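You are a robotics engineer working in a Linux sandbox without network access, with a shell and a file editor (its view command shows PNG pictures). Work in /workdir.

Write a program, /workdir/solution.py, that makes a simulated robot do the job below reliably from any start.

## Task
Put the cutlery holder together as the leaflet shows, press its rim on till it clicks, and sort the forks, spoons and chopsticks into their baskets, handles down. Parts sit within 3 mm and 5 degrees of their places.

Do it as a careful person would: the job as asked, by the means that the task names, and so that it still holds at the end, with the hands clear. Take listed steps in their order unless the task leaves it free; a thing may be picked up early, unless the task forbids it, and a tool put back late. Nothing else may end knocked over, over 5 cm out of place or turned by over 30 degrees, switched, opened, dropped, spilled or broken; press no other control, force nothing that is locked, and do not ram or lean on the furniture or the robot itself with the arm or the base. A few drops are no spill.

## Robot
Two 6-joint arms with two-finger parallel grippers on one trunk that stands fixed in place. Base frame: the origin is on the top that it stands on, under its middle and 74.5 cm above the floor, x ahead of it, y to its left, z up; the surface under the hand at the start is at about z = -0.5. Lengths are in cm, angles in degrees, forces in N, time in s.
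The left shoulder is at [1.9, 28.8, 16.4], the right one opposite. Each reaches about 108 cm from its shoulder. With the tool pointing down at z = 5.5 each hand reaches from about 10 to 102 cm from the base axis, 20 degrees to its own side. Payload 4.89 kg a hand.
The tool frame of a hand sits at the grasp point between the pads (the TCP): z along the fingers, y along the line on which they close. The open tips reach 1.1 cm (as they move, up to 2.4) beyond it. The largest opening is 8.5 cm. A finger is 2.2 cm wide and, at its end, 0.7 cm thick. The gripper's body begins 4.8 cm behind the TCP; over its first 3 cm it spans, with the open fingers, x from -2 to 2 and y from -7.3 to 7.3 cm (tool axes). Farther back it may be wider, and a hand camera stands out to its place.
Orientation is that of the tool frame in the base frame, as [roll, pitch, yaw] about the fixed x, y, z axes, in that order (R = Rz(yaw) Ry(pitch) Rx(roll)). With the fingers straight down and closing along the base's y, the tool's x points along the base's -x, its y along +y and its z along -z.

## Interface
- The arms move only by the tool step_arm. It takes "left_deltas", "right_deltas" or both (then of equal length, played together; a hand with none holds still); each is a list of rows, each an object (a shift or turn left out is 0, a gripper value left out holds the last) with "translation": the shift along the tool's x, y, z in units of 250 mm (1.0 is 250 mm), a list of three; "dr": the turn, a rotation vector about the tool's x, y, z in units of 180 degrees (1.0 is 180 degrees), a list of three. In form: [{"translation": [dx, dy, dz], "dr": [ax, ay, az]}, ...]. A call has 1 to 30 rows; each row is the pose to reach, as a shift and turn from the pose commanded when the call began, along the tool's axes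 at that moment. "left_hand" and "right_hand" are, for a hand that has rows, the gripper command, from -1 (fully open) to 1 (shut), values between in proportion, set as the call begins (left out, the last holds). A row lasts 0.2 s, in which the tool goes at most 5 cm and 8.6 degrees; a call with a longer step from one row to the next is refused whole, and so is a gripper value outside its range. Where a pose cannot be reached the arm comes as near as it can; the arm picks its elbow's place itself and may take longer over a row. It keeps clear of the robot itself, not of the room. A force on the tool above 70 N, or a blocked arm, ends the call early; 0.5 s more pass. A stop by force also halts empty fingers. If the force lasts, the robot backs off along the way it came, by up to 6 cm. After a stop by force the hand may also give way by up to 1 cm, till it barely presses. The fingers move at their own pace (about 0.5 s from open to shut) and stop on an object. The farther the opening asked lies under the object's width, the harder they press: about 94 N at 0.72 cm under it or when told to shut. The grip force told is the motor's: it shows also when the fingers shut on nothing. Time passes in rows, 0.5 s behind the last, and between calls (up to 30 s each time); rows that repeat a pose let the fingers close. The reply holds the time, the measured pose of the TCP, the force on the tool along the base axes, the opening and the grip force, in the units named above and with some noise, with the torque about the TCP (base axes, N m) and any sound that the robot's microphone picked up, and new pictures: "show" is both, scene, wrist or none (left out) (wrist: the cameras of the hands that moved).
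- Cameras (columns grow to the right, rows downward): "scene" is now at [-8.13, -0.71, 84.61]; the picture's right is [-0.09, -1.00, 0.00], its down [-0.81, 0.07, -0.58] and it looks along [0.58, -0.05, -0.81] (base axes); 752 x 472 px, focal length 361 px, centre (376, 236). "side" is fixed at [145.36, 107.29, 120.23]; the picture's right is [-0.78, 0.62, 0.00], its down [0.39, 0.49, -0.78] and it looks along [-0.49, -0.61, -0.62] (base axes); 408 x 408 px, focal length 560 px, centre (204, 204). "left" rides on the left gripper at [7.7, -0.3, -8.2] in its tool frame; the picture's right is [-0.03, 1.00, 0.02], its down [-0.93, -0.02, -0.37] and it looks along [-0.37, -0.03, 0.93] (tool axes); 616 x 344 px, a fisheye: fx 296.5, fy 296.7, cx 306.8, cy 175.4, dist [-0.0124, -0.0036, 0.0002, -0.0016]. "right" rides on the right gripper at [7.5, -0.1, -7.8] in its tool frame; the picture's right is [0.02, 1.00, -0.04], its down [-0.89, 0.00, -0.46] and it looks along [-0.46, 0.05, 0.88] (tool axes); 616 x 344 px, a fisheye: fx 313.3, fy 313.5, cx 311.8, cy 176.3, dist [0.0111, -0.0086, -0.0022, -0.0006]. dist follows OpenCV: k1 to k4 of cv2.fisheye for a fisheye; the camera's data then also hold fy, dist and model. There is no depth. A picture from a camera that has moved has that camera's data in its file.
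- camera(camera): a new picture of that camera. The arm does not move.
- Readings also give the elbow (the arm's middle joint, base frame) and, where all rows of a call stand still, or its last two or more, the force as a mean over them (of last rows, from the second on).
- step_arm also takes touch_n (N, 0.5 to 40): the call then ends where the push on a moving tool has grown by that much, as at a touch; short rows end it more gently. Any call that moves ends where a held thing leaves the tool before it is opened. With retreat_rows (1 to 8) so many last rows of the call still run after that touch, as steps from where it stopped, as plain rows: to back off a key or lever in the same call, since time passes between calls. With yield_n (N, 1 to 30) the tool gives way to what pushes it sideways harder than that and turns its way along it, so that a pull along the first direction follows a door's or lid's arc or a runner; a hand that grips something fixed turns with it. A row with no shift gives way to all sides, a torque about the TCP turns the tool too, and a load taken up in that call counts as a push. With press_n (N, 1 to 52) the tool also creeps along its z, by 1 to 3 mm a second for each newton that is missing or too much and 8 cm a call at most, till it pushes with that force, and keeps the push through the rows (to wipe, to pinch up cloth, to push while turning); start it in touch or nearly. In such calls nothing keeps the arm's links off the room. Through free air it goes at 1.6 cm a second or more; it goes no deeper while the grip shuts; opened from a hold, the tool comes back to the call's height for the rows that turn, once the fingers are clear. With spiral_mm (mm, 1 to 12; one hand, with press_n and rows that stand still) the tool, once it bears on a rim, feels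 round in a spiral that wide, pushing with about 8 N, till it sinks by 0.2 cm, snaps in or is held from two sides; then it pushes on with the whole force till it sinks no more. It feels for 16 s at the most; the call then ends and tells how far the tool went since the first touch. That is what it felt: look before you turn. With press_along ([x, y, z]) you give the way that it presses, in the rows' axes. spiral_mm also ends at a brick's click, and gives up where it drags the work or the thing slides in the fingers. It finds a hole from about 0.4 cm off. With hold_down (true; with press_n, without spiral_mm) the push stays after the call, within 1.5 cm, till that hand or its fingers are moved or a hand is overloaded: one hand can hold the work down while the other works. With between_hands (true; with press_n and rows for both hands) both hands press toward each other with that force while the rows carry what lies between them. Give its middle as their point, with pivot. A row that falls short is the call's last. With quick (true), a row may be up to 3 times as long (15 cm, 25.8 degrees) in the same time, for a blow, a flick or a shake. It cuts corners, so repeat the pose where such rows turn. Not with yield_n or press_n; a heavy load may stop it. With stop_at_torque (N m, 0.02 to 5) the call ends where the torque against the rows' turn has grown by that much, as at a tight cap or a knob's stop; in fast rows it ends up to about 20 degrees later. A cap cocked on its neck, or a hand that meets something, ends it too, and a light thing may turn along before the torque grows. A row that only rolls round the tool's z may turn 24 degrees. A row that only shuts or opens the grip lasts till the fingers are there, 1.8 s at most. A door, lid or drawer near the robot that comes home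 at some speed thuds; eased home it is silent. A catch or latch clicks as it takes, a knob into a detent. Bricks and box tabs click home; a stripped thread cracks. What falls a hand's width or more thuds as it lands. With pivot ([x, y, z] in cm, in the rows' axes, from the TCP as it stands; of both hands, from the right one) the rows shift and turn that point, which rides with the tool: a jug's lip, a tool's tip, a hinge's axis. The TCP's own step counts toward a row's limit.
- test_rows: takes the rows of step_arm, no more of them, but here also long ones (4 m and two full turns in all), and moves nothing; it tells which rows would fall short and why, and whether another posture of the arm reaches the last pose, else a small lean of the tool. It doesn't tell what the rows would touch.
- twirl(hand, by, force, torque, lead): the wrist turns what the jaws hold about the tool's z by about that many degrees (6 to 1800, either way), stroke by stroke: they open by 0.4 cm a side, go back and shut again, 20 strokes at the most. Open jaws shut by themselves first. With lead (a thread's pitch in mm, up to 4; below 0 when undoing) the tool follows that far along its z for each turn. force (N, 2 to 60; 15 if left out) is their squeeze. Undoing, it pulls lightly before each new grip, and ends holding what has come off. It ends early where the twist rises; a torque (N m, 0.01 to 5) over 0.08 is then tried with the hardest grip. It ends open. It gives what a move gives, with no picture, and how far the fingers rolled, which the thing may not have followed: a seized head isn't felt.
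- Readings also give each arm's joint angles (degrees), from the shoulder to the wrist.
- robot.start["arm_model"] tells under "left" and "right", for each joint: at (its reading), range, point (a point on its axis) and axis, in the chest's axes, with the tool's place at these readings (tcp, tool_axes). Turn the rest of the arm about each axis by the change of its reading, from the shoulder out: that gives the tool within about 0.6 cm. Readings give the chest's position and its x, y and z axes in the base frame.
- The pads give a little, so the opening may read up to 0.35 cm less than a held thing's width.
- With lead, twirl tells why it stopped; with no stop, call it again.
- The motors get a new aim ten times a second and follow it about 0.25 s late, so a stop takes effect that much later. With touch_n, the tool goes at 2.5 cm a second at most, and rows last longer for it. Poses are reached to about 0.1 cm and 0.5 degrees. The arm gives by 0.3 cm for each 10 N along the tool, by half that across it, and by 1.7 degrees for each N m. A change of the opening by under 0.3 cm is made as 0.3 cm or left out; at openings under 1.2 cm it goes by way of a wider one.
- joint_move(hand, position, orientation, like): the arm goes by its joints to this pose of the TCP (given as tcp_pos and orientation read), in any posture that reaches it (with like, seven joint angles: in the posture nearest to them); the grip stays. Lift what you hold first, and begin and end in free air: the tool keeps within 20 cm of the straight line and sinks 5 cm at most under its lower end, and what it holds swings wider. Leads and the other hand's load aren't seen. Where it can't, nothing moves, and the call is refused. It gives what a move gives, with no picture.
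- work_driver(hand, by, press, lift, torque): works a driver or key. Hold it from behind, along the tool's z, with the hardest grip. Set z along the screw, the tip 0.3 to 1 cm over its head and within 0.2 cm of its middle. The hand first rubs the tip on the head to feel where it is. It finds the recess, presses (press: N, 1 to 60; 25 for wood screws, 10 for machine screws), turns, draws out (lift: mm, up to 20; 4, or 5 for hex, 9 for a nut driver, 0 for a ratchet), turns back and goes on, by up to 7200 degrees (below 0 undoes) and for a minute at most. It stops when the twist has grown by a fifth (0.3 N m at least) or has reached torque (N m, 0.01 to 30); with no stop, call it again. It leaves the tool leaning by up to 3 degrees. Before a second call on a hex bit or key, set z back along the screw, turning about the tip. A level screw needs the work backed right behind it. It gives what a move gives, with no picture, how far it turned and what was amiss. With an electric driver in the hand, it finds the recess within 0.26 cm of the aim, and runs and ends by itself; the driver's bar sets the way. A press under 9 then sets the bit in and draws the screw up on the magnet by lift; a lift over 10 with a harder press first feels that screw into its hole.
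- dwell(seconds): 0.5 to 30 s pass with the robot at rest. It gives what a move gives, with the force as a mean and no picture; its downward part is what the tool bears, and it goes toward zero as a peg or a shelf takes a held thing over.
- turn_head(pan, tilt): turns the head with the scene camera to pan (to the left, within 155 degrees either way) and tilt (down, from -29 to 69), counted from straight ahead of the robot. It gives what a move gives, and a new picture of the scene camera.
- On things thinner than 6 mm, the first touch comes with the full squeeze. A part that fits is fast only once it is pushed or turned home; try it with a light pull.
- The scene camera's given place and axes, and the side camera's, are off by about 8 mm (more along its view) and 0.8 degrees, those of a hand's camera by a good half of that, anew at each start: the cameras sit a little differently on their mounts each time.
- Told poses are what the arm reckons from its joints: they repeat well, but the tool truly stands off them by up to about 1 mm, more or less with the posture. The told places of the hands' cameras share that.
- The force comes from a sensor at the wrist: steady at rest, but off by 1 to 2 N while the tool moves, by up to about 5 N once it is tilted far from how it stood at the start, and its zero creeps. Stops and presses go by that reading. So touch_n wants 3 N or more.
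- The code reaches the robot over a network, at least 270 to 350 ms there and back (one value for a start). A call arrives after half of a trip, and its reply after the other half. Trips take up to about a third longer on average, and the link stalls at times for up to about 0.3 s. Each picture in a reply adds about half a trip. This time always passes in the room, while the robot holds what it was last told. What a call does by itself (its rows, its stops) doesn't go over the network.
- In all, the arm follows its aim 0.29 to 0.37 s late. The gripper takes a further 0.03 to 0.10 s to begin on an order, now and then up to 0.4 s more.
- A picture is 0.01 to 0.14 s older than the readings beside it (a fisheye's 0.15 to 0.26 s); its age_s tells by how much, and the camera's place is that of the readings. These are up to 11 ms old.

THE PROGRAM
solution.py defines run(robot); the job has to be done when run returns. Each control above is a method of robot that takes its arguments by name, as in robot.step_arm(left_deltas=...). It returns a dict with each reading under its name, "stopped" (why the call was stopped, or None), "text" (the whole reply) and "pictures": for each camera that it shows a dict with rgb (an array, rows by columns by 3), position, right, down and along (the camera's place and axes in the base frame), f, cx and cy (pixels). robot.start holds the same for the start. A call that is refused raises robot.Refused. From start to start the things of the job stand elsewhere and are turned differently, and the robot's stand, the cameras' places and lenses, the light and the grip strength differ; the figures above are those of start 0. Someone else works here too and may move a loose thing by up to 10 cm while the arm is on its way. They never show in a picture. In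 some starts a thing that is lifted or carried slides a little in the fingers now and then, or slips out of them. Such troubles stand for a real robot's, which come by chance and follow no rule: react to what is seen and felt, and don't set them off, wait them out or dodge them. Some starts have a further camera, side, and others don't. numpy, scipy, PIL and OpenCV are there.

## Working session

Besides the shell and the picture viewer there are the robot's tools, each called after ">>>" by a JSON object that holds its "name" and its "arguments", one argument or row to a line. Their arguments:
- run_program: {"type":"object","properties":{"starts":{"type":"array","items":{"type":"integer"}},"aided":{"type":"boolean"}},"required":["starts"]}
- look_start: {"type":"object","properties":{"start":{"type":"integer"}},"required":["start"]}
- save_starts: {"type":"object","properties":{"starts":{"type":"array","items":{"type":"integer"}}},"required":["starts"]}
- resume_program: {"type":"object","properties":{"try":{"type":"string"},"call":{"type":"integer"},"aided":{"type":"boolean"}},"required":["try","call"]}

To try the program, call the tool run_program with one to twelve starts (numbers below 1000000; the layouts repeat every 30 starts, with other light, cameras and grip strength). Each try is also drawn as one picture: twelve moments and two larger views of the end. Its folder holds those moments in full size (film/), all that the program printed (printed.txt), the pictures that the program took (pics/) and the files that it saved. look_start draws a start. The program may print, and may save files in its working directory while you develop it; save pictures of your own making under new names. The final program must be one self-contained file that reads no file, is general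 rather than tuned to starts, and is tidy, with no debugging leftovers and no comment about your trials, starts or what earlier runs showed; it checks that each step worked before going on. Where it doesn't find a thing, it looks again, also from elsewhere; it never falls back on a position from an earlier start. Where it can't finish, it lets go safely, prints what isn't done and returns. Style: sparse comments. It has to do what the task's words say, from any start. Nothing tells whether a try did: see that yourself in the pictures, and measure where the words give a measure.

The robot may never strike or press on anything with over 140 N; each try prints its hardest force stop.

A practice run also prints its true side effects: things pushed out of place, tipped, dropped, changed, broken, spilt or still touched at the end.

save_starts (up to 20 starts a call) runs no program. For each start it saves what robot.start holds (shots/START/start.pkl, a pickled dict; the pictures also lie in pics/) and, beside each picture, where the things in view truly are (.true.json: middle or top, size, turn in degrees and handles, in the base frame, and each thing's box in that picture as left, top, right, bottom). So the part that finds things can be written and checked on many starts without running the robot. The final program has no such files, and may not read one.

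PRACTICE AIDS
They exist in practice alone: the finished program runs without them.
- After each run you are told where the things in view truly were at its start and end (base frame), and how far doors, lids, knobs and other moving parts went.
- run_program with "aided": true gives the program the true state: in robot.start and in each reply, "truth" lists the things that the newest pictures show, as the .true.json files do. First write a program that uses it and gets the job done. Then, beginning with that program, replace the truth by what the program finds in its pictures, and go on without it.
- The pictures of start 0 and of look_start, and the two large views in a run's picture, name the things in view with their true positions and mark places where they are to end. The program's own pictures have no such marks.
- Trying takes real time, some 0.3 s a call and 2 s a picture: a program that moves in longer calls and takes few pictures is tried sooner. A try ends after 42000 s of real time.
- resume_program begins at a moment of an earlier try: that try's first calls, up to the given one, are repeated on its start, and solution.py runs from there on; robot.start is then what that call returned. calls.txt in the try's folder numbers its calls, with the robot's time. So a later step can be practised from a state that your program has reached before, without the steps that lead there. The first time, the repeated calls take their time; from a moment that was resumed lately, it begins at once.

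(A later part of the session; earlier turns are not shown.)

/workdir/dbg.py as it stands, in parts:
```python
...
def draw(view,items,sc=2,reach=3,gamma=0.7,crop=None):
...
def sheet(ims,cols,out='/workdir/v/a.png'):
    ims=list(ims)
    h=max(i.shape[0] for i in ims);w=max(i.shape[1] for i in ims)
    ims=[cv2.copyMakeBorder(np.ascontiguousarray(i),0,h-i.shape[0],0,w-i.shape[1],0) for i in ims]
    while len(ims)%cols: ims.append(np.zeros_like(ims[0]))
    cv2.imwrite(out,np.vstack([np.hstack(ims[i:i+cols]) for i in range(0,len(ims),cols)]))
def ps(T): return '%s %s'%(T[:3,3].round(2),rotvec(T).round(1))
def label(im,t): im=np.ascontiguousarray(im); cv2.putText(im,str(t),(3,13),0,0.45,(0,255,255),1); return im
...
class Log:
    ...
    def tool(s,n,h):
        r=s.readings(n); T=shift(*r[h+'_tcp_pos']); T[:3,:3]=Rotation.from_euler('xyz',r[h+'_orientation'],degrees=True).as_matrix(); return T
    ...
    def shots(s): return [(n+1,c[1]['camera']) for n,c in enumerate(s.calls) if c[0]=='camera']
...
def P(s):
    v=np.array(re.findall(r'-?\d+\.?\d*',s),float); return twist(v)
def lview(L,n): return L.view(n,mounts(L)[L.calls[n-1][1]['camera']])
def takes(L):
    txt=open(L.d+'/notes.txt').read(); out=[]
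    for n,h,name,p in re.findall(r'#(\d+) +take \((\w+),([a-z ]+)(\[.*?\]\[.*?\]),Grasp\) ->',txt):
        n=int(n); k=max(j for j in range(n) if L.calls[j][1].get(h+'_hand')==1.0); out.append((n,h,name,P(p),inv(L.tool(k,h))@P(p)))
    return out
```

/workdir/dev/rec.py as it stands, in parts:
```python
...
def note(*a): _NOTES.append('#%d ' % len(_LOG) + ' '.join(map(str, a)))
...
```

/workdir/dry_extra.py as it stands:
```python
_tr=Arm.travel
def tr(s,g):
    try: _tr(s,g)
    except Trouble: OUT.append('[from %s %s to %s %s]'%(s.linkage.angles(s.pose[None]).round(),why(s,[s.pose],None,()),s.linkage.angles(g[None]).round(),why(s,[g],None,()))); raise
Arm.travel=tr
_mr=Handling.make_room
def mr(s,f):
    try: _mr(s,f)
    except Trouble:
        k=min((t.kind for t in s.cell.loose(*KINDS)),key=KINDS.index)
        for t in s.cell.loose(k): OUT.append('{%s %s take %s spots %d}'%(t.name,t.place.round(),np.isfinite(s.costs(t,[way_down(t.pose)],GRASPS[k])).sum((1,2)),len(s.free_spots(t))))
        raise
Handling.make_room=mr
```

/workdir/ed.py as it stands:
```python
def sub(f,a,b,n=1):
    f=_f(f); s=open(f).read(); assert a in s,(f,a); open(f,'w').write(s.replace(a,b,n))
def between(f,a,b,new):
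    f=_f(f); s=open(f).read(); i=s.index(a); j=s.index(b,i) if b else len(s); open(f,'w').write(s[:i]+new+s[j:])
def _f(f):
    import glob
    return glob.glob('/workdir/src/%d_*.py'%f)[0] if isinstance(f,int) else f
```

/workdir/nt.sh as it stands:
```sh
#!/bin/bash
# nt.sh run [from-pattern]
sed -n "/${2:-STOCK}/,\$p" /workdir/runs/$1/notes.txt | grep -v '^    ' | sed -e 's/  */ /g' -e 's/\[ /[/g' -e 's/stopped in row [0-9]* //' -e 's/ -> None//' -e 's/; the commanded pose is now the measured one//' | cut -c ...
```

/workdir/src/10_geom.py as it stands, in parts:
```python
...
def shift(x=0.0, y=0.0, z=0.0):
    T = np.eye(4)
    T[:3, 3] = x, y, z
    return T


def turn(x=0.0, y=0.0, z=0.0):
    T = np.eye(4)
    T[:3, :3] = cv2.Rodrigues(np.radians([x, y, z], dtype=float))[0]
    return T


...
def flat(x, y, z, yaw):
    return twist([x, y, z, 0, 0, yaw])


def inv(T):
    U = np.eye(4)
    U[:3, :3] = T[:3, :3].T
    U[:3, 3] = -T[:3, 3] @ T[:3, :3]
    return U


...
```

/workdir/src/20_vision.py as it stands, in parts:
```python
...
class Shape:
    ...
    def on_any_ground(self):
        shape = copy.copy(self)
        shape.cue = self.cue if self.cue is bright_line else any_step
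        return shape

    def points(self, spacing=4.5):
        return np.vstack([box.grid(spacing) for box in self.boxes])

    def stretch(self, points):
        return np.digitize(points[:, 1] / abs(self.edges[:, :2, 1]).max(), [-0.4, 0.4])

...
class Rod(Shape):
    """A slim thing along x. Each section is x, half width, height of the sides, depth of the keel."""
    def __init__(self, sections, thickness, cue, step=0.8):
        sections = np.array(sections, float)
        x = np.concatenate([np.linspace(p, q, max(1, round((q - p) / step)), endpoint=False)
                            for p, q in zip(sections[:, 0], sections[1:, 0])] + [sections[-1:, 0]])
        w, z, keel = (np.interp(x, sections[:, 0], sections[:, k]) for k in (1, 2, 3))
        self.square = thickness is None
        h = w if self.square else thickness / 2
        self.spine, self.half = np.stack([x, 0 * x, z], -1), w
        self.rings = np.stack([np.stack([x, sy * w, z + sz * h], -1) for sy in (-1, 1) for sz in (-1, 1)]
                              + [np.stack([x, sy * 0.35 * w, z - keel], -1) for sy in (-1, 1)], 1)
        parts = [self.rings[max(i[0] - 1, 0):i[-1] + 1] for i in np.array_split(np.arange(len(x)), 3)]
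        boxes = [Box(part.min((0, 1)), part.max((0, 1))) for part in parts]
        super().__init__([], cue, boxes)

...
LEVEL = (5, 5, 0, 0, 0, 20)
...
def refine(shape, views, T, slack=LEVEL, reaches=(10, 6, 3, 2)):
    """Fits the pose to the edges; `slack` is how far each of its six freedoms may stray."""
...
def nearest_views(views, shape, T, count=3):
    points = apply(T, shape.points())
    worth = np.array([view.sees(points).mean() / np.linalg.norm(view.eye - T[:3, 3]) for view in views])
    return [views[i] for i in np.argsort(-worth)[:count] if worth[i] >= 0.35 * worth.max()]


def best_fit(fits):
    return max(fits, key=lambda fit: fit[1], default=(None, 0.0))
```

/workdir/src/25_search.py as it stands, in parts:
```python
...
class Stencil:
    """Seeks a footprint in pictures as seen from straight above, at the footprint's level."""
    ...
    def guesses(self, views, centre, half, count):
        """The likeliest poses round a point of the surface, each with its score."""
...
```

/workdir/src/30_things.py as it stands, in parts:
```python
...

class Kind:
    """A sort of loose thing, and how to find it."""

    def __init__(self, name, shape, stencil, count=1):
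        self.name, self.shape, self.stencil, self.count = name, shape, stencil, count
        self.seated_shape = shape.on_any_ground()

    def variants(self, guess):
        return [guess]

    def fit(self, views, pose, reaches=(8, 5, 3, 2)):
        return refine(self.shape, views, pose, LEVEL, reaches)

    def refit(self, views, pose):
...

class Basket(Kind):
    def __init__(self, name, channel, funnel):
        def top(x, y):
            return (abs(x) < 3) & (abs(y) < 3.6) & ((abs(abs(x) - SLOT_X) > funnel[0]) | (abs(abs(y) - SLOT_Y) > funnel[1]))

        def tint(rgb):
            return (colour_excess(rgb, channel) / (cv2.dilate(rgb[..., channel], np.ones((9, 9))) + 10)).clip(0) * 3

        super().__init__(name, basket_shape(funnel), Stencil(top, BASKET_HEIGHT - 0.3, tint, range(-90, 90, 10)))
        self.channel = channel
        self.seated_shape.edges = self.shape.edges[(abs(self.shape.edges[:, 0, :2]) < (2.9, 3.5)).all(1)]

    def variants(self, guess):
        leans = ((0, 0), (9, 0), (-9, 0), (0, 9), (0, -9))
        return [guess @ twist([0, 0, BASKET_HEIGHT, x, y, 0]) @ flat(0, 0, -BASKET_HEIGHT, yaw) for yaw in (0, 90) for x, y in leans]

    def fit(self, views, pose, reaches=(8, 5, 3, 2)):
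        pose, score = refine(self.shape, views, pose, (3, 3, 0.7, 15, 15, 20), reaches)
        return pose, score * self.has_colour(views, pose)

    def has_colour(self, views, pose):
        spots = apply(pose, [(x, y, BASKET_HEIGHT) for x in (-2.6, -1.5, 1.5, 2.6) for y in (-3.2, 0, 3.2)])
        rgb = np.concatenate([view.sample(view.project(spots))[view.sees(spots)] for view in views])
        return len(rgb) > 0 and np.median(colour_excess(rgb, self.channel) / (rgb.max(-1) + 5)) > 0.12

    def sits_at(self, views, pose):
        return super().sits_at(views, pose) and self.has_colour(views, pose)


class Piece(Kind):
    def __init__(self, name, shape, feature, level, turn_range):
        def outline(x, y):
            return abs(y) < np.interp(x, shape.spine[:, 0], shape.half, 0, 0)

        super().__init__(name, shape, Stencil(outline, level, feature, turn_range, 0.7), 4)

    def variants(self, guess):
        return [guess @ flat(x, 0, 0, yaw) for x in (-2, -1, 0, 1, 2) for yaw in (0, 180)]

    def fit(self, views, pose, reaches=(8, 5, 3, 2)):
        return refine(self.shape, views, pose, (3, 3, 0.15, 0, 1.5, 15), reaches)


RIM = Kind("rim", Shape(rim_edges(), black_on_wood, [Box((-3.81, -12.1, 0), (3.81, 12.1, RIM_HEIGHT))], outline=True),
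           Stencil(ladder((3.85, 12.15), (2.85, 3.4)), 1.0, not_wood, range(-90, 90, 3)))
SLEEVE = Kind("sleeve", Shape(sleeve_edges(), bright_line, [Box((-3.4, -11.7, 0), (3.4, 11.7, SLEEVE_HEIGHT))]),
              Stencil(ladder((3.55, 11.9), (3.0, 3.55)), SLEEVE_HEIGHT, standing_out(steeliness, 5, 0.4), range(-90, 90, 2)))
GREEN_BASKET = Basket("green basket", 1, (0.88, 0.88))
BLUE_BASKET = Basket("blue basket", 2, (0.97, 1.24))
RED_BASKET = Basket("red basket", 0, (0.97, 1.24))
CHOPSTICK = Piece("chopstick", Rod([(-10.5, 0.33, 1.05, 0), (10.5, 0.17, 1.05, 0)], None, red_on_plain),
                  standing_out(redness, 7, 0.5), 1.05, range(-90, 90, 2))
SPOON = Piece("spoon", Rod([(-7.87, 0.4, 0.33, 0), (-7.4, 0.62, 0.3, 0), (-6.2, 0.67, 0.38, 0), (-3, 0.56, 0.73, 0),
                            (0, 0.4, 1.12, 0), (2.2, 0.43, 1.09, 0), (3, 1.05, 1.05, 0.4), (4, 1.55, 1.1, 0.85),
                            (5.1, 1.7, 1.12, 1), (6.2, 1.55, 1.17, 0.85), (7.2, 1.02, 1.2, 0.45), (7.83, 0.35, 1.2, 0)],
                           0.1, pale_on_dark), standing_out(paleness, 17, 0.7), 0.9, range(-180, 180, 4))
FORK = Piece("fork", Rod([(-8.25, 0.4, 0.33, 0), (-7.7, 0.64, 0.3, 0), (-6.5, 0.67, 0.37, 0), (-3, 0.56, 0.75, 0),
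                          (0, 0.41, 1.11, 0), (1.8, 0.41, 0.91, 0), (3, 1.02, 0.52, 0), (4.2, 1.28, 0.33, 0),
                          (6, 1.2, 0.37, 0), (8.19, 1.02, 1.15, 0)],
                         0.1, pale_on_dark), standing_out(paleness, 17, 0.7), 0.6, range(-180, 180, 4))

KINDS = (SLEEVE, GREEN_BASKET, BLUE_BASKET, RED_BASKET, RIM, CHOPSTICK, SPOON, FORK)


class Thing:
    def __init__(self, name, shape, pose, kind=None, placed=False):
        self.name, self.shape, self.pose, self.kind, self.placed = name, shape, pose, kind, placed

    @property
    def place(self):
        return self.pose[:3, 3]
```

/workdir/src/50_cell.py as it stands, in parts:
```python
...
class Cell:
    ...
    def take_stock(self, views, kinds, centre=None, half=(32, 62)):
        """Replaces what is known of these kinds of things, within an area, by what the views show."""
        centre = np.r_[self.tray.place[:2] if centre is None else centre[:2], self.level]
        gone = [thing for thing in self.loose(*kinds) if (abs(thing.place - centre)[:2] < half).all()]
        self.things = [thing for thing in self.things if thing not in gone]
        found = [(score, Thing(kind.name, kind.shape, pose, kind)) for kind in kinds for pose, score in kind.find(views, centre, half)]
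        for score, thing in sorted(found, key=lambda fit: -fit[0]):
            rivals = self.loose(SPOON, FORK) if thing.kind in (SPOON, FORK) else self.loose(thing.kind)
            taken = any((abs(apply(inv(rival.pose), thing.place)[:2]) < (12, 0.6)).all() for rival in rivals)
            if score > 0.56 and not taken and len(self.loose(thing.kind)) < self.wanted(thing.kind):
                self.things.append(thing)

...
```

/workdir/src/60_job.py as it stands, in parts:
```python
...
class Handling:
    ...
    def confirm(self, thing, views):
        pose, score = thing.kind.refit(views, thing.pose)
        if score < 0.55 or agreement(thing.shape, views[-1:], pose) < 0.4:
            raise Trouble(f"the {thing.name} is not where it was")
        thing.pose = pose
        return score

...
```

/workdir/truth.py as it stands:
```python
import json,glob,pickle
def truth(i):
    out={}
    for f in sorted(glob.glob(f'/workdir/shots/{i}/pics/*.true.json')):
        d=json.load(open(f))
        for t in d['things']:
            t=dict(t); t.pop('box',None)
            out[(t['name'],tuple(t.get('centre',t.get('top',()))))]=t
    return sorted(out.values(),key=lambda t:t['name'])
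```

```bash
cd /workdir && grep -h "heard" runs/018_start3*/notes.txt | cut -c1-100; grep -h "rim [0-9]" runs/018_start3[45]/notes.txt | sed -e 's/  */ /g' | cut -c1-60;  ./nt.sh 018_start36 "#292 PLAN" | grep -v "touch$\|confirm\|shut\|take " | head -22 | cut -c1-130; for s in 34 35; do echo; ./nt.sh 018_start$s "PLAN chop" | grep -v "touch$\|confirm\|shut\|take \|holder" | head -24 | cut -c1-110; done
```

```text
#185 TEXT heard: snap
#160 TEXT heard: snap / stopped in row 10 (right hand): touch
#446 TEXT heard: thud / stopped in row 10 (left hand): the held thing left the tool; the commanded p
#162 TEXT heard: snap / stopped in row 10 (left hand): touch
#183 TEXT heard: snap / stopped in row 10 (left hand): touch
#167 sits rim 0.76
#174 rim 52 [-0.11 -0.4 0.1 ][-0.4 -0.1 -0.1] [-8.6 -7.9 52.
#179 rim 40 [ 0.01 -0.05 0.01][-0.1 -0.2 -0.2] [-11.8 -6. 49
#185 rim 40 [-0.11 -0.61 0.49][ 1.3 -0.3 -0. ] [ 8.4 -4.4 39
#169 sits rim 0.82
#176 rim 52 [ 0.01 -0.38 0.12][-0.6 0.2 0.2] [-3.1 6.1 52.2]
#181 rim 40 [ 0.03 -0.14 0.09][-0.3 0.2 -0.3] [-4.6 7.9 51.1
#186 rim 40 [ 0.04 -0.15 0.08][-0. 0. 0.2] [-3.3 4.2 39.6]
#292 PLAN chopstick right tilt 35 open 2.6 cost 2.6
#305 load chopstick [-0.07 -0.02 -0.47][0.2 0.4 0.3] 0.81 48
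#305 holder [0.05 -0.02 0. ][0. 0. 0.5] 0.74
#309 in [-0.04 0.02 0. ][0.4 -0.2 0. ] [0.5 0.7 -5.3] 0.53
#314 stands chopstick [44.37 -4.59 0.76][0. 0. -5.7] [0.3 0.04 -0.62] [-0.89 -0.61 20.74] 0.70
#314 PLAN spoon right tilt 25 open 2.6 cost 7.5
#327 load spoon [0.71 0.04 0.24][-0.2 -0.3 0.1] 0.68 48
#327 holder [0.11 -0.02 0. ][0. 0. 0.4] 0.65
#331 in [0.01 -0.05 -0.05][-0.2 -0.2 -0.2] [1.5 0.4 -3.5] 1.0
#337 stands spoon [41.89 -0.2 0.76][0. 0. -5.7] [0.32 -0.37 -0.62] [-1.23 1.1 15.35] 0.33
#337 PLAN spoon right tilt -35 open 2.6 cost 4.9
#349 load spoon [-0.3 -0.01 -0.15][0.1 -2. -0. ] 0.88 3
#349 holder [0.53 0.81 0. ][0. 0. -0.4] 0.32
#353 in [-0.06 -0.04 -0.03][0.1 0. 0.1] [0.5 0.4 -3.6] 0.95
#358 stands spoon [42.25 3.38 0.76][0. 0. -5.7] [0.2 0.37 -0.36] [-1.18 -1.32 15.62] 0.45
#358 PLAN spoon right tilt 25 open 2.6 cost 6.4
#370 load spoon [0.09 0.01 -0. ][0.7 -0.4 -0.2] 0.81 3
#370 holder [-0.27 -0.05 0. ][0. 0. -0.4] 0.24
#374 in [-0.02 -0.03 -0.08][0.1 -0.3 0.2] [0.2 1.5 -5.2] 0.95
#380 stands spoon [44.78 -0.49 0.76][0. 0. -5.7] [0.26 -0.42 -0.16] [-1.37 1.23 15.79] 0.39
#380 PLAN spoon right tilt -25 open 2.6 cost 11.8
#393 set_down (right,[58.04 -4.01 2.97][107.2 -118.5 23.8])

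#192 PLAN chopstick right tilt -55 open 2.6 cost 8.6
#203 load chopstick [-0.56 0.03 -0.07][0.6 -2.2 -0.1] 0.90 3
#207 in [4.58 0.02 0. ][-0.1 0.2 0.3] [-0.7 0.3 1.5] 0.56
#210 load chopstick [-0.18 -0.04 -0.05][0.4 -1.2 -0.1] 0.92 3
#214 in [4.47 -0.02 -0.02][-0.2 -0. 0.2] [-0.8 0.7 1.9] 0.56
#216 RETRY the chopstick does not go into its slot
#220 set_down (right,[41.23 -36.98 2.54][84.6 -99.4 44.9])
#236 STOCK sp(54,-40,-0.1) fo(54,-46,-0.1) ch(47,26,0.1) ch(43,27,0.1) ch(41,-37,0.1) fo(55,-35,-0.1) sp(58,23
#236 PLAN chopstick right tilt -55 open 2.6 cost 8.3
#248 load chopstick [-0.61 0.01 -0.07][0.7 -2.1 -0. ] 0.91 3
#252 in [0.04 0. -0.04][0.1 -0.2 -0.1] [-0.7 0.4 1.3] 0.56
#257 stands chopstick [42.19 -14.44 0.55][0. 0. -4.9] [0.3 0. -0.28] [-0.95 -0.38 21.08] 0.66
#257 PLAN chopstick left tilt -55 open 2.6 cost 6.7
#271 load chopstick [-0.74 -0.02 -0.2 ][-1.2 -2.6 0.1] 0.84 3
#275 in [0.04 0. -0.02][-0. 0. 0.2] [-0.4 0.6 1.3] 0.52
#280 stands chopstick [42.5 -10.86 0.55][0. 0. -4.9] [-0.45 -0.22 -2.14] [0.83 0.37 19.22] 0.66
#280 PLAN chopstick left tilt -55 open 2.6 cost 11.7
#293 load chopstick [-0.86 -0. -0.24][-1.5 -4.3 -0.1] 0.88 3
#297 in [4.12 -0.04 0.01][0.1 -0.1 0.1] [-0.5 1.4 1.7] 0.52
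#300 load chopstick [-0.5 -0.02 -0.16][1. -1.3 -0.1] 0.92 3
#304 in [3.58 -0.02 0.02][-0. 0.1 0.1] [-0.8 1.5 3.2] 0.52
#306 RETRY the chopstick does not go into its slot
#311 set_down (left,[43.07 28.96 2.44][94.7 -93.2 49.5])
#326 STOCK sp(55,-28,-0.1) ch(43,27,0.1) ch(38,-36,0.1) sp(58,23,0.0) sp(54,-40,-0.2) fo(55,-35,-0.1) fo(54,-4

#193 PLAN chopstick left tilt 45 open 2.6 cost 4.6
#205 load chopstick [0.75 -0.06 -0.24][0.3 -1.2 0.5] 0.71 48
#209 in [0. -0.02 0.01][-0. -0.4 -0.1] [-0.3 0.1 1.3] 0.53
#214 stands chopstick [47.31 -6.23 0.62][0. 0. 5.] [0.19 -0.14 -0.27] [-0.8 -0.29 21.1 ] 0.64
#214 PLAN chopstick left tilt 45 open 2.6 cost 4.9
#225 load chopstick [0.71 -0.05 0.2 ][0.7 4.7 0.7] 0.58 48
#228 in [6.76 -0.04 -0.01][-0.4 -0.2 -0.3] [1.9 0.6 3. ] 0.53
#231 load chopstick [0.28 0.01 0.73][-0.2 -12.8 0.1] 0.79 48
#234 in [5.59 -0.01 -0.09][-0.1 -0.4 -0. ] [-1.5 0.9 0.7] 0.53
#236 RETRY the chopstick does not go into its slot
#240 set_down (left,[44.44 36.66 2.71][104.3 97.7 -43.5])
#255 STOCK fo(60,-24,0.0) ch(49,-28,0.1) ch(45,-28,0.1) fo(61,-35,-0.3) fo(53,42,-0.1) ch(44,35,0.2) sp(56,33,
#255 PLAN chopstick left tilt 45 open 2.6 cost 4.5
#267 load chopstick [0.31 -0.04 0.4 ][0.6 6.4 0.7] 0.58 48
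#270 in [6.47 -0. 0.03][-0.2 -0.3 -0.2] [0.7 0.3 2.7] 0.53
#273 load chopstick [1.21 -0.01 0.18][-0.6 -19.5 0.2] 0.70 48
#276 in [6.11 0.06 0.03][0.3 0.2 0. ] [0.7 -0.4 1.4] 0.53
#278 RETRY the chopstick does not go into its slot
#282 set_down (left,[44.36 36.74 2.77][104.3 97.5 -44. ])
#297 STOCK sp(62,-32,-0.2) sp(62,-19,-0.1) sp(56,33,0.0) sp(58,23,0.0) fo(55,27,0.0) ch(49,-28,0.0) ch(45,-28,
#297 PLAN chopstick left tilt 45 open 2.6 cost 4.9
#309 load chopstick [1.05 -0.03 -0.23][0.2 -2. 0.4] 0.65 48
#312 in [5.52 0.01 -0.06][0.2 -0.3 -0. ] [-0.1 -0.9 -0.4] 0.53
#315 load chopstick [-0.21 0.18 0.5 ][-0.4 -0.1 -0.7] 0.70 48
```

```bash
cd /workdir && cat >> dbg.py <<'E'
def calls(L,a,b):
    for n in range(a,b+1):
        c=L.calls[n-1]; r=c[2]; h='left' if 'left_deltas' in c[1] else 'right'
        if c[0]=='camera': print(n,'cam',c[1]['camera']); continue
        print(n,h[0],len(c[1].get(h+'_deltas',[])),{k[-6:]:np.round(v,2) for k,v in c[1].items() if 'deltas' not in k and k!='press_along'} or '',r.get(h+'_tcp_pos'),r.get(h+'_contact_force'),r.get(h+'_width'),(r.get('stopped') or '')[11:17],r.get('heard',''))
E
cat > t.py <<'E'
from dbg import *
L=Log('018_start36'); calls(L,323,337)
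ims=[label(draw(lview(L,n),[],sc=1),n)[:,70:-70] for n in (327,337)]
L=Log('018_start35'); ims+=[label(draw(lview(L,n),[],sc=1),n)[:,70:-70] for n in (225,)]
sheet(ims,3)
E
python t.py
```

```text
323 r 3 {'t_hand': np.float64(1.0)} [54.89, -23.57, 2.94] [0.3, 0.1, -1.4] 1.0  
324 r 4  [54.89, -23.5, 6.95] [0.8, 1.2, -3.2] 1.0  
325 r 13  [56.33, -11.75, 13.91] [0.9, 0.1, -3.6] 1.0  
326 r 13  [51.99, -0.96, 21.77] [1.3, 0.3, -4.9] 1.0  
327 cam right
328 r 3  [51.78, -0.88, 21.18] [0.9, 0.8, -4.1] 1.0  
329 r 7  [43.22, -0.08, 21.03] [1.2, 1.2, -4.5] 1.0  
330 r 10 {'ouch_n': np.float64(5.0)} [43.35, -0.06, 17.4] [0.3, 1.0, -3.8] 1.0  
331 r 12 {'ouch_n': np.float64(5.0)} [43.25, -0.0, 12.68] [1.5, 0.4, -3.5] 1.0  
332 r 3 {'t_hand': np.float64(0.58)} [43.26, -0.0, 12.69] [1.6, 0.7, -3.9] 1.77  
333 r 8  [50.23, 0.38, 12.7] [-0.2, -2.6, -3.1] 1.8  
334 r 3 {'t_hand': np.float64(-1.0)} [50.23, 0.5, 12.69] [0.7, 1.9, -4.7] 8.52  
335 r 12  [48.96, 1.77, 16.14] [1.7, 0.5, -3.8] 8.52  
336 r 12  [48.05, 3.28, 20.69] [1.5, 0.7, -1.8] 8.52  
337 cam right
```

View /workdir/v/a.png

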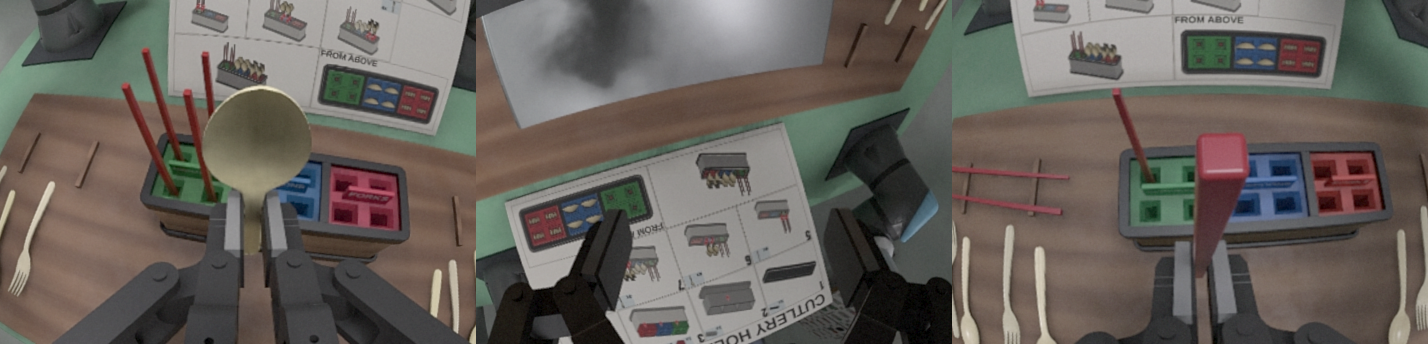

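```bash
cd /workdir && cat > t.py <<'E'
from dbg import *
L=Log('016_start0'); txt=open(L.d+'/notes.txt').read(); ims=[]
tk=takes(L)
for n in (170,192,215,237,259):
    t=[t for t in tk if t[0]<n][-1]; T=L.tool(n,t[1])@t[4]; k=next(k for k in KINDS if k.name==t[2]); s=k.shape.on_any_ground()
    v=lview(L,n-1)
    Q,sc=best_fit(refine(s,[v],T,(1,.1,.5,1,8,.5),r) for r in ((5,3,2),(9,6,3,2)))
    print(n,L.calls[n-2][1],t[2],(v.eye-T[:3,3]).round(),ps(inv(T)@Q),'%.2f'%sc)
    if n in (170,215,259): ims.append(label(draw(v,[(s,Q)],sc=2,crop=(400,520)),n))
sheet(ims,3)
E
python t.py
```

```text
170 {'camera': 'right'} chopstick [ -0. -21.  14.] [-0.1  -0.02 -0.1 ] [-0.2 -0.1  0. ] 0.86
192 {'camera': 'right'} chopstick [ -0. -21.  14.] [-0.1  -0.04 -0.  ] [-0.1  0.   0.2] 0.84
215 {'camera': 'left'} chopstick [-0. 21. 15.] [-0.1   0.03 -0.06] [ 0.2  0.7 -0.1] 0.63
237 {'camera': 'left'} chopstick [-0. 21. 14.] [-0.17  0.03 -0.03] [ 0.2 -0.4 -0.1] 0.60
259 {'camera': 'right'} spoon [  0. -21.  14.] [-0.1   0.01 -0.13] [ 0.1 -0.6 -0.1] 0.70
```

View /workdir/v/a.png

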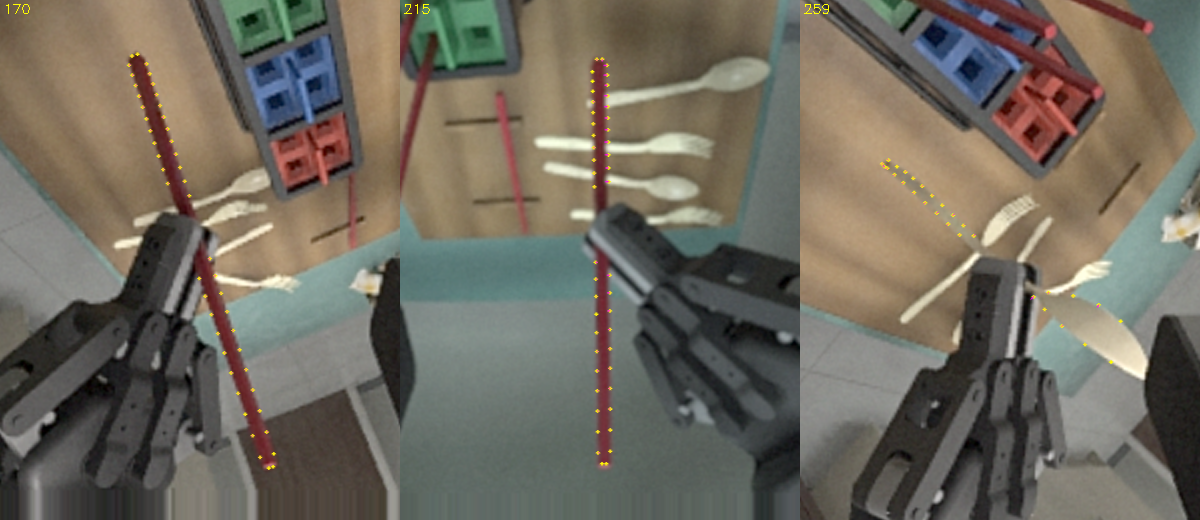

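```bash
cd /workdir && ./nt.sh 018_start34 "#42[0-9] PLAN" | grep -v "touch$\|holder\|File" | tail -9 | cut -c1-130; ./nt.sh 018_start35 "#315" | grep  "confirm\|set_down\|RETRY" | sed -n '5,14p' | cut -c1-130; cat > t.py <<'E'
from dbg import *
L=Log('018_start34'); calls(L,441,446)
L=Log('016_start0'); tk=takes(L)
for n in (170,192,215,237):
    t=[t for t in tk if t[0]<n][-1]; T=L.tool(n,t[1])@t[4]; s=CHOPSTICK.shape
    Q,sc=best_fit(refine(s,[lview(L,n-1)],T,(1,.1,.5,1,8,.5),r) for r in ((5,3,2),(9,6,3,2))); print(ps(inv(T)@Q),'%.2f'%sc)
E
python t.py
```

```text
#364 confirm (chopstick[49.34 -27.84 0.03][0.2 0.2 -92. ],(View)) -> 0.91
#367 confirm (chopstick[49.31 -27.86 0.1 ][0.4 0.4 -92. ],(View,View)) -> 0.87
#376 set_down (right,[62.88 5.64 2.59][-133. 121.2 0. ])
#379 confirm (chopstick[62.94 4.67 0.15][-0.2 0.4 95.5],(View)) TROUBLE the chopstick is not where it was
#379 RETRY the chopstick is not where it was
#397 confirm (chopstick[45.41 -27.64 -0.01][0.3 -0.3 89.3],(View)) -> 0.90
#400 confirm (chopstick[45.37 -27.57 0.08][-0.6 0.6 88.9],(View,View)) -> 0.84
#408 set_down (right,[62.88 5.64 2.59][-133. 121.2 0. ])
#411 confirm (chopstick[62.63 4.24 0.44][0.2 -0.6 96.1],(View)) -> 0.56
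#414 confirm (chopstick[62.63 4.24 0.44][0.2 -0.6 96.1],(View,View)) TROUBLE the chopstick is not where it was
441 l 7  [46.71, -14.16, 26.03] [0.0, 1.6, 0.3] 0.52  
442 l 10 {'ouch_n': np.float64(5.0)} [46.69, -14.03, 22.2] [-0.7, 1.3, 0.3] 0.52  
443 l 12 {'ouch_n': np.float64(5.0)} [46.7, -14.0, 21.49] [-0.6, 1.3, 2.1] 0.52 row 5  
444 l 7  [46.6, -14.09, 25.93] [-1.2, 1.1, 0.3] 0.52  
445 l 7  [55.2, -14.73, 25.92] [0.1, 1.0, 0.6] 0.52  
446 l 17  [60.58, 1.98, 20.84] [-0.3, 0.5, 0.6] 0.0 row 10 thud
[-0.05 -0.02 -0.03] [-0.1  0.3  0. ] 0.52
[-0.05 -0.03 -0.09] [-0.  -0.4  0.1] 0.45
[0.1  0.01 0.02] [0.1 1.  0. ] 0.55
[0.05 0.01 0.08] [ 0.1 -0.  -0. ] 0.53
```

```bash
cd /workdir && ./nt.sh 018_start36 "#393" | grep -v "touch$\|File\|STOCK" | head -14 | cut -c1-130; ./nt.sh 018_start36 | grep -v "touch$\|File\|STOCK" | head -8 | cut -c1-130; sed -n 1,200p dry.py | cut -c1-220
```

```text
#393 set_down (right,[58.04 -4.01 2.97][107.2 -118.5 23.8])
#393 PLAN spoon right tilt 35 open 2.6 cost 4.3
#396 confirm (spoon[57.69 -8.07 3.42][-0.2 -0.1 -95.8],(View)) TROUBLE the spoon is not where it was
#396 RETRY the spoon is not where it was
#411 holder [6.31 -4.39 0. ][0. 0. 1.1] 0.42
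#411 PLAN spoon right tilt 0 open 2.6 cost 5.7
#413 confirm (spoon[34.43 4.36 0.66][-7.9 0.6 172.6],(View)) -> 0.82
#416 confirm (spoon[34.38 4.34 0.73][-10.2 0.7 171.6],(View,View)) -> 0.78
#419 shut right 1.0
#420 take (right,spoon[34.38 4.34 0.73][-10.2 0.7 171.6],Grasp) ->
#420 set_down (right,[57.55 -8.91 2.73][-120.7 133.5 0. ]) TROUBLE the right arm has no free way
#420 RETRY the right arm has no free way
#420 set_down (right,[33.24 4.55 3.2 ][12.4 172.6 -1.2]) TROUBLE the right arm has no free way
#420 RETRY the right arm has no free way
#57 PLAN sleeve right tilt 0 open 8.5 cost 0.9
#60 confirm (sleeve[58.28 -9.1 0.16][0. 0. -2.3],(View)) -> 0.78
#62 confirm (sleeve[58.28 -9.1 0.16][0. 0. -2.3],(View,View)) TROUBLE the sleeve is not where it was
#62 RETRY the sleeve is not where it was
#67 holder [0.44 -0.82 0. ][0. 0. 0.] 0.13
#67 sits sleeve 0.09
#81 holder [-0.03 -0.01 0. ][0. 0. 0.] 0.89
#81 PLAN sleeve right tilt 0 open 8.5 cost 1.0
# kinematic dry run: no pictures, ideal execution
from feas import *
import traceback
import builtins; builtins.note=lambda *a:None
class Fake(FR):
    def __init__(s,i): super().__init__(i); s.n=0; s.t=0
    def step_arm(s,**k):
        r={'stopped':None,'text':'','heard':'snap'}; s.n+=1
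        for a in s.cell.arms:
            rows=k.get(a.name+'_deltas')
            if not rows: continue
            s.t+=.2*len(rows)+.9
            Ts=[a.pose@twist(np.r_[np.array(d['translation'])*25,np.array(d['dr'])*180]) for d in rows]; T=Ts[-1]
            assert len(rows)<=30 and all(gap(A,B)[0]<=5 and gap(A,B)[1]<=8.6 for A,B in zip([a.pose]+Ts,Ts))
            if 'touch_n' not in k:
                ang=a.linkage.angles(np.array(Ts))
                if not a.linkage.allows(ang).all(): OUT.append('LIMIT@'+traceback.extract_stack()[-6].name)
                else:
                    c,rad=a.linkage.spheres(ang,a.outfit()); d=(Boxes([b.at(s.cell.leaflet.pose) for b in LEAFLET.boxes]).distances(c)-rad).min()
                    o=a.clearance(Ts)[:,-1].min()
                    if (d<-.3 and a.width!=.2) or o<-.5: OUT.append('HIT%.1f/%.1f@%s'%(d,o,traceback.extract_stack()[-6].name))
            r[a.name+'_tcp_pos']=T[:3,3]; r[a.name+'_orientation']=Rotation.from_matrix(T[:3,:3]).as_euler('xyz',degrees=True)
            if a.name+'_hand' in k: r[a.name+'_width']=(1-k[a.name+'_hand'])*4.25 or s.w
        return r
OUT=[]
Arm.picture=lambda s:True
Handling.confirm=lambda *a,**k:1
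Handling.check_load=lambda *a,**k:None
import dbg
dbg.refine=lambda shape,views,T,*a,**k:(T,1.0 if views else 0)
_ml=Cell.measure_leaflet
def ml(s,*a): _ml(s,*a); return s.leaflet.pose
Cell.measure_leaflet=ml
_sl=Handling.slide_leaflet
def sl(s,g): OUT.append('SLIDE%+.0f'%(g[1,3]-s.cell.leaflet.pose[1,3])); s.cell.robot.w=.2; _sl(s,g)
Handling.slide_leaflet=sl
_t=Handling.take
def take(s,p):
    s.cell.robot.w=p.grasp.width; OUT.append('%s%s%d'%(p.thing.name[:2],p.arm.name[0].upper(),-round(np.degrees(np.arcsin(p.grasp.pose[2,0]))))); _t(s,p)
Handling.take=take
Job.attempt=lambda s,step,check,**k:(step(),check() or OUT.append('TROUBLE-check'))
_d=Handling.set_down
def sd(s,arm,*a): OUT[-1]+='>'; return _d(s,arm,*a)
Handling.set_down=sd
Cell.get_bearings=lambda s:None
if os.path.exists('dry_extra.py'): exec(open('dry_extra.py').read())
for i in map(int,sys.argv[1:]):
    c=world(i); c.robot=Fake(i); c.robot.cell=c; OUT.clear(); t0=time.time()
    try: Job(c).do()
    except Trouble as e: OUT.append('TROUBLE %s %s'%(e,[f.name for f in traceback.extract_tb(e.__traceback__)][2:]))
    print(i,' '.join(OUT).replace('> ','>'),'| %ds cpu %d'%(c.robot.t,time.time()-t0),flush=True)
```

```bash
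cd /workdir && python - <<'E'
from ed import *
between(30,'class Kind:','class Basket(','''class Thing:
    def __init__(self, name, shape, pose, kind=None, placed=False):
        self.name, self.shape, self.pose, self.kind, self.placed = name, shape, pose, kind, placed

    @property
    def place(self):
        return self.pose[:3, 3]

    def on_either_face(self, fit):
        """Tries a way of fitting with each face up, and keeps the face that fits clearly better."""
        fits = {self.shape: fit(self.shape)}
        if fits[self.shape][1] < 0.8:
            fits.update({face: fit(face) for face in self.kind.faces if face is not self.shape})
        self.shape = max(fits, key=lambda face: max(fits[face][1], 0.45) + 0.06 * (face is self.shape))
        return fits[self.shape]


class Kind:
    """A sort of loose thing, and how to find it."""
    slack = LEVEL

    def __init__(self, name, shape, stencil, count=1):
        self.name, self.shape, self.stencil, self.count = name, shape, stencil, count
        self.faces, self.seated_shape = [shape], shape.on_any_ground()

    def variants(self, guess):
        return [guess]

    def fit(self, shape, views, pose, reaches=(8, 5, 3, 2)):
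        return refine(shape, views, pose, self.slack, reaches)

    def refit(self, shape, views, pose):
        """The best fit near a pose that is about right."""
        fits = [self.fit(shape, views, pose, reaches) for reaches in ((4, 3, 2), (8, 5, 3, 2), (14, 9, 5, 3, 2))]
        if best_fit(fits)[1] < 0.75:
            fits += [self.fit(shape, views, pose @ shift(x, y), (6, 4, 3, 2)) for x in (-0.6, 0, 0.6) for y in (-0.6, 0, 0.6)]
        return best_fit(fits)

    def sits_at(self, views, pose):
        slack = (0.1, 0.1, 0.05, 0.2, 0.2, 0.5)
        score = max(refine(self.seated_shape, views, pose, slack, reaches)[1] for reaches in ((3, 2), (5, 3, 2)))
        note('sits', self.name, '%.2f' % score)
        return score > 0.57

    def find(self, views, centre, half):
        """Things that may be of this kind, with their scores."""
        for guess, score in self.stencil.guesses(views, centre, half, 2 * self.count + 6):
            if score > 0.03:
                near = nearest_views(views, self.shape, guess)
                pose, score = best_fit(self.fit(self.shape, near, T) for T in self.variants(guess))
                thing = Thing(self.name, self.shape, pose, self)
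                if 0.4 < score < 0.65:
                    thing.pose, score = thing.on_either_face(lambda face: self.refit(face, near, pose))
                yield thing, score


''')
between(30,'''


class Thing:
    def __init__(self, name, shape, pose, kind=None, placed=False):
        self.name, self.shape, self.pose, self.kind, self.placed = name, shape, pose, kind, placed

    @property
    def place(self):
        return self.pose[:3, 3]
'''[:0]+'KINDS = (',None,'KINDS = (SLEEVE, GREEN_BASKET, BLUE_BASKET, RED_BASKET, RIM, CHOPSTICK, SPOON, FORK)\n')
sub(30,'''class Basket(Kind):
''','''class Basket(Kind):
    slack = (3, 3, 0.7, 15, 15, 20)

''')
sub(30,'''    def fit(self, views, pose, reaches=(8, 5, 3, 2)):
        pose, score = refine(self.shape, views, pose, (3, 3, 0.7, 15, 15, 20), reaches)
''','''    def fit(self, shape, views, pose, reaches=(8, 5, 3, 2)):
        pose, score = super().fit(shape, views, pose, reaches)
''')
between(30,'class Piece(','RIM = Kind','''class Piece(Kind):
    slack = (3, 3, 0.3, 0, 2, 15)

    def __init__(self, name, shape, feature, level, turn_range):
        def outline(x, y):
            return abs(y) < np.interp(x, shape.spine[:, 0], shape.half, 0, 0)

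        super().__init__(name, shape, Stencil(outline, level, feature, turn_range, 0.7), 4)
        if not shape.square:
            self.faces.append(shape.turned_over())

    def variants(self, guess):
        return [guess @ flat(x, 0, 0, yaw) for x in (-2, -1, 0, 1, 2) for yaw in (0, 180)]


''')
sub(20,'''        sections = np.array(sections, float)
''','''        self.sections = sections = np.array(sections, float)
''')
sub(20,"        self.square = thickness is None\n","        self.thickness, self.square = thickness, thickness is None\n")
sub(20,'''    def stretch(self, points):
        return np.digitize(points[:, 0]''','''    def turned_over(self):
        return Rod(self.sections * [1, 1, -1, -1] + [0, 0, 1.3, 0], self.thickness, self.cue)

    def stretch(self, points):
        return np.digitize(points[:, 0]''')
sub(50,'''        found = [(score, Thing(kind.name, kind.shape, pose, kind)) for kind in kinds for pose, score in kind.find(views, centre, half)]
        for score, thing in sorted(found, key=lambda fit: -fit[0]):''','''        found = [find for kind in kinds for find in kind.find(views, centre, half)]
        for thing, score in sorted(found, key=lambda find: -find[1]):''')
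sub(60,"pose, score = thing.kind.refit(views, thing.pose)","pose, score = thing.on_either_face(lambda face: thing.kind.refit(face, views, thing.pose))")
E
cat > t.py <<'E'
from dbg import *
import builtins; builtins.note=lambda *a:None
# close-view identity margins, and the chopstick on the mat
for run in ('016_start0','018_start36','018_start35'):
    L=Log(run); txt=open(L.d+'/notes.txt').read(); sh=[n for n,h in L.shots()]
    for n,name,p in re.findall(r'#(\d+) +confirm \((spoon|fork|chopstick)(\[.*?\]\[.*?\]),\(View,View\)',txt)[-6:]:
        n=int(n); V=[lview(L,m) for m in sh[sh.index(n)-1:sh.index(n)+1]]; T=P(p)
        ks=[CHOPSTICK] if name=='chopstick' else [SPOON,FORK]
        f=[k.refit(s,V,T) for k in ks for s in k.faces]+[ks[0].refit(ks[0].shape,V,T@turn(z=180))]
        print(run[-3:],n,name[:2],ps(f[0][0]),np.array([x[1] for x in f]))
L=Log('018_start35'); print(ps(CHOPSTICK.refit(CHOPSTICK.shape,[lview(L,379)],P('[62.94 4.67 0.15][-0.2 0.4 95.5]'))[0]),CHOPSTICK.refit(CHOPSTICK.shape,[lview(L,379)],P('[62.94 4.67 -0.6][-0.2 0.4 95.5]')))
E
python t.py | cut -c1-120
```

```text
rt0 161 ch [46.17 30.09  0.44] [-0.2  0.2 88.4] [0.62 0.43]
rt0 184 ch [42.71 29.12  0.23] [  1.1   1.1 -89.7] [0.7  0.44]
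rt0 206 ch [ 48.11 -32.68   0.41] [  0.   -0.  -76.9] [0.8  0.55]
rt0 229 ch [ 52.13 -33.11   0.31] [  0.4   0.4 -87.7] [0.83 0.45]
rt0 251 sp [57.83 19.29  0.23] [   0.6    0.  -175.4] [0.86 0.62 0.42 0.37 0.3 ]
rt0 273 sp [59.95 29.76  0.24] [-0.  -0.1  4.3] [0.87 0.7  0.44 0.41 0.27]
t36 298 ch [54.59 -7.75 -0.55] [  0.3   0.4 -95.8] [0.76 0.54]
t36 320 sp [ 53.43 -23.29   0.08] [ 0.   0.6 -7.8] [0.88 0.69 0.47 0.41 0.27]
t36 342 sp [ 51.34 -35.72   0.11] [-0.   0.4  2. ] [0.83 0.68 0.48 0.4  0.27]
t36 363 sp [57.41 20.72 -0.04] [  0.1   0.7 -15.2] [0.76 0.73 0.5  0.41 0.28]
t36 385 sp [55.4  29.39  0.03] [ 0.   0.1 -7.9] [0.85 0.71 0.43 0.38 0.28]
t36 416 sp [34.42  4.32  0.79] [-11.5   0.8 171.3] [0.8  0.68 0.42 0.37 0.31]
t35 303 ch [44.14 34.76  0.1 ] [-0.4  0.5 86.3] [0.84 0.44]
t35 346 ch [44.07 34.81  0.11] [-0.4  0.4 86.5] [0.79 0.44]
t35 367 ch [ 49.31 -27.85   0.11] [  0.4   0.4 -92. ] [0.86 0.53]
t35 400 ch [ 45.37 -27.55   0.1 ] [-0.8  0.8 88.8] [0.84 0.52]
t35 414 ch [62.8   4.79 -0.12] [-0.6  0.1 95.7] [0.53 0.54]
t35 450 ch [62.83  4.77 -0.24] [-1.2  1.  95.4] [0.76 0.57]
[62.56  4.16  0.01] [ 0.2  0.1 95.8] (array([[-0.1 , -0.99,  0.  , 62.86],
       [ 0.99, -0.1 , -0.  ,  4.6 ],
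       [ 0.  ,  0.  ,  1.  , -0.88],
       [ 0.  ,  0.  ,  0.  ,  1.  ]]), np.float64(0.8334070893536261))
```

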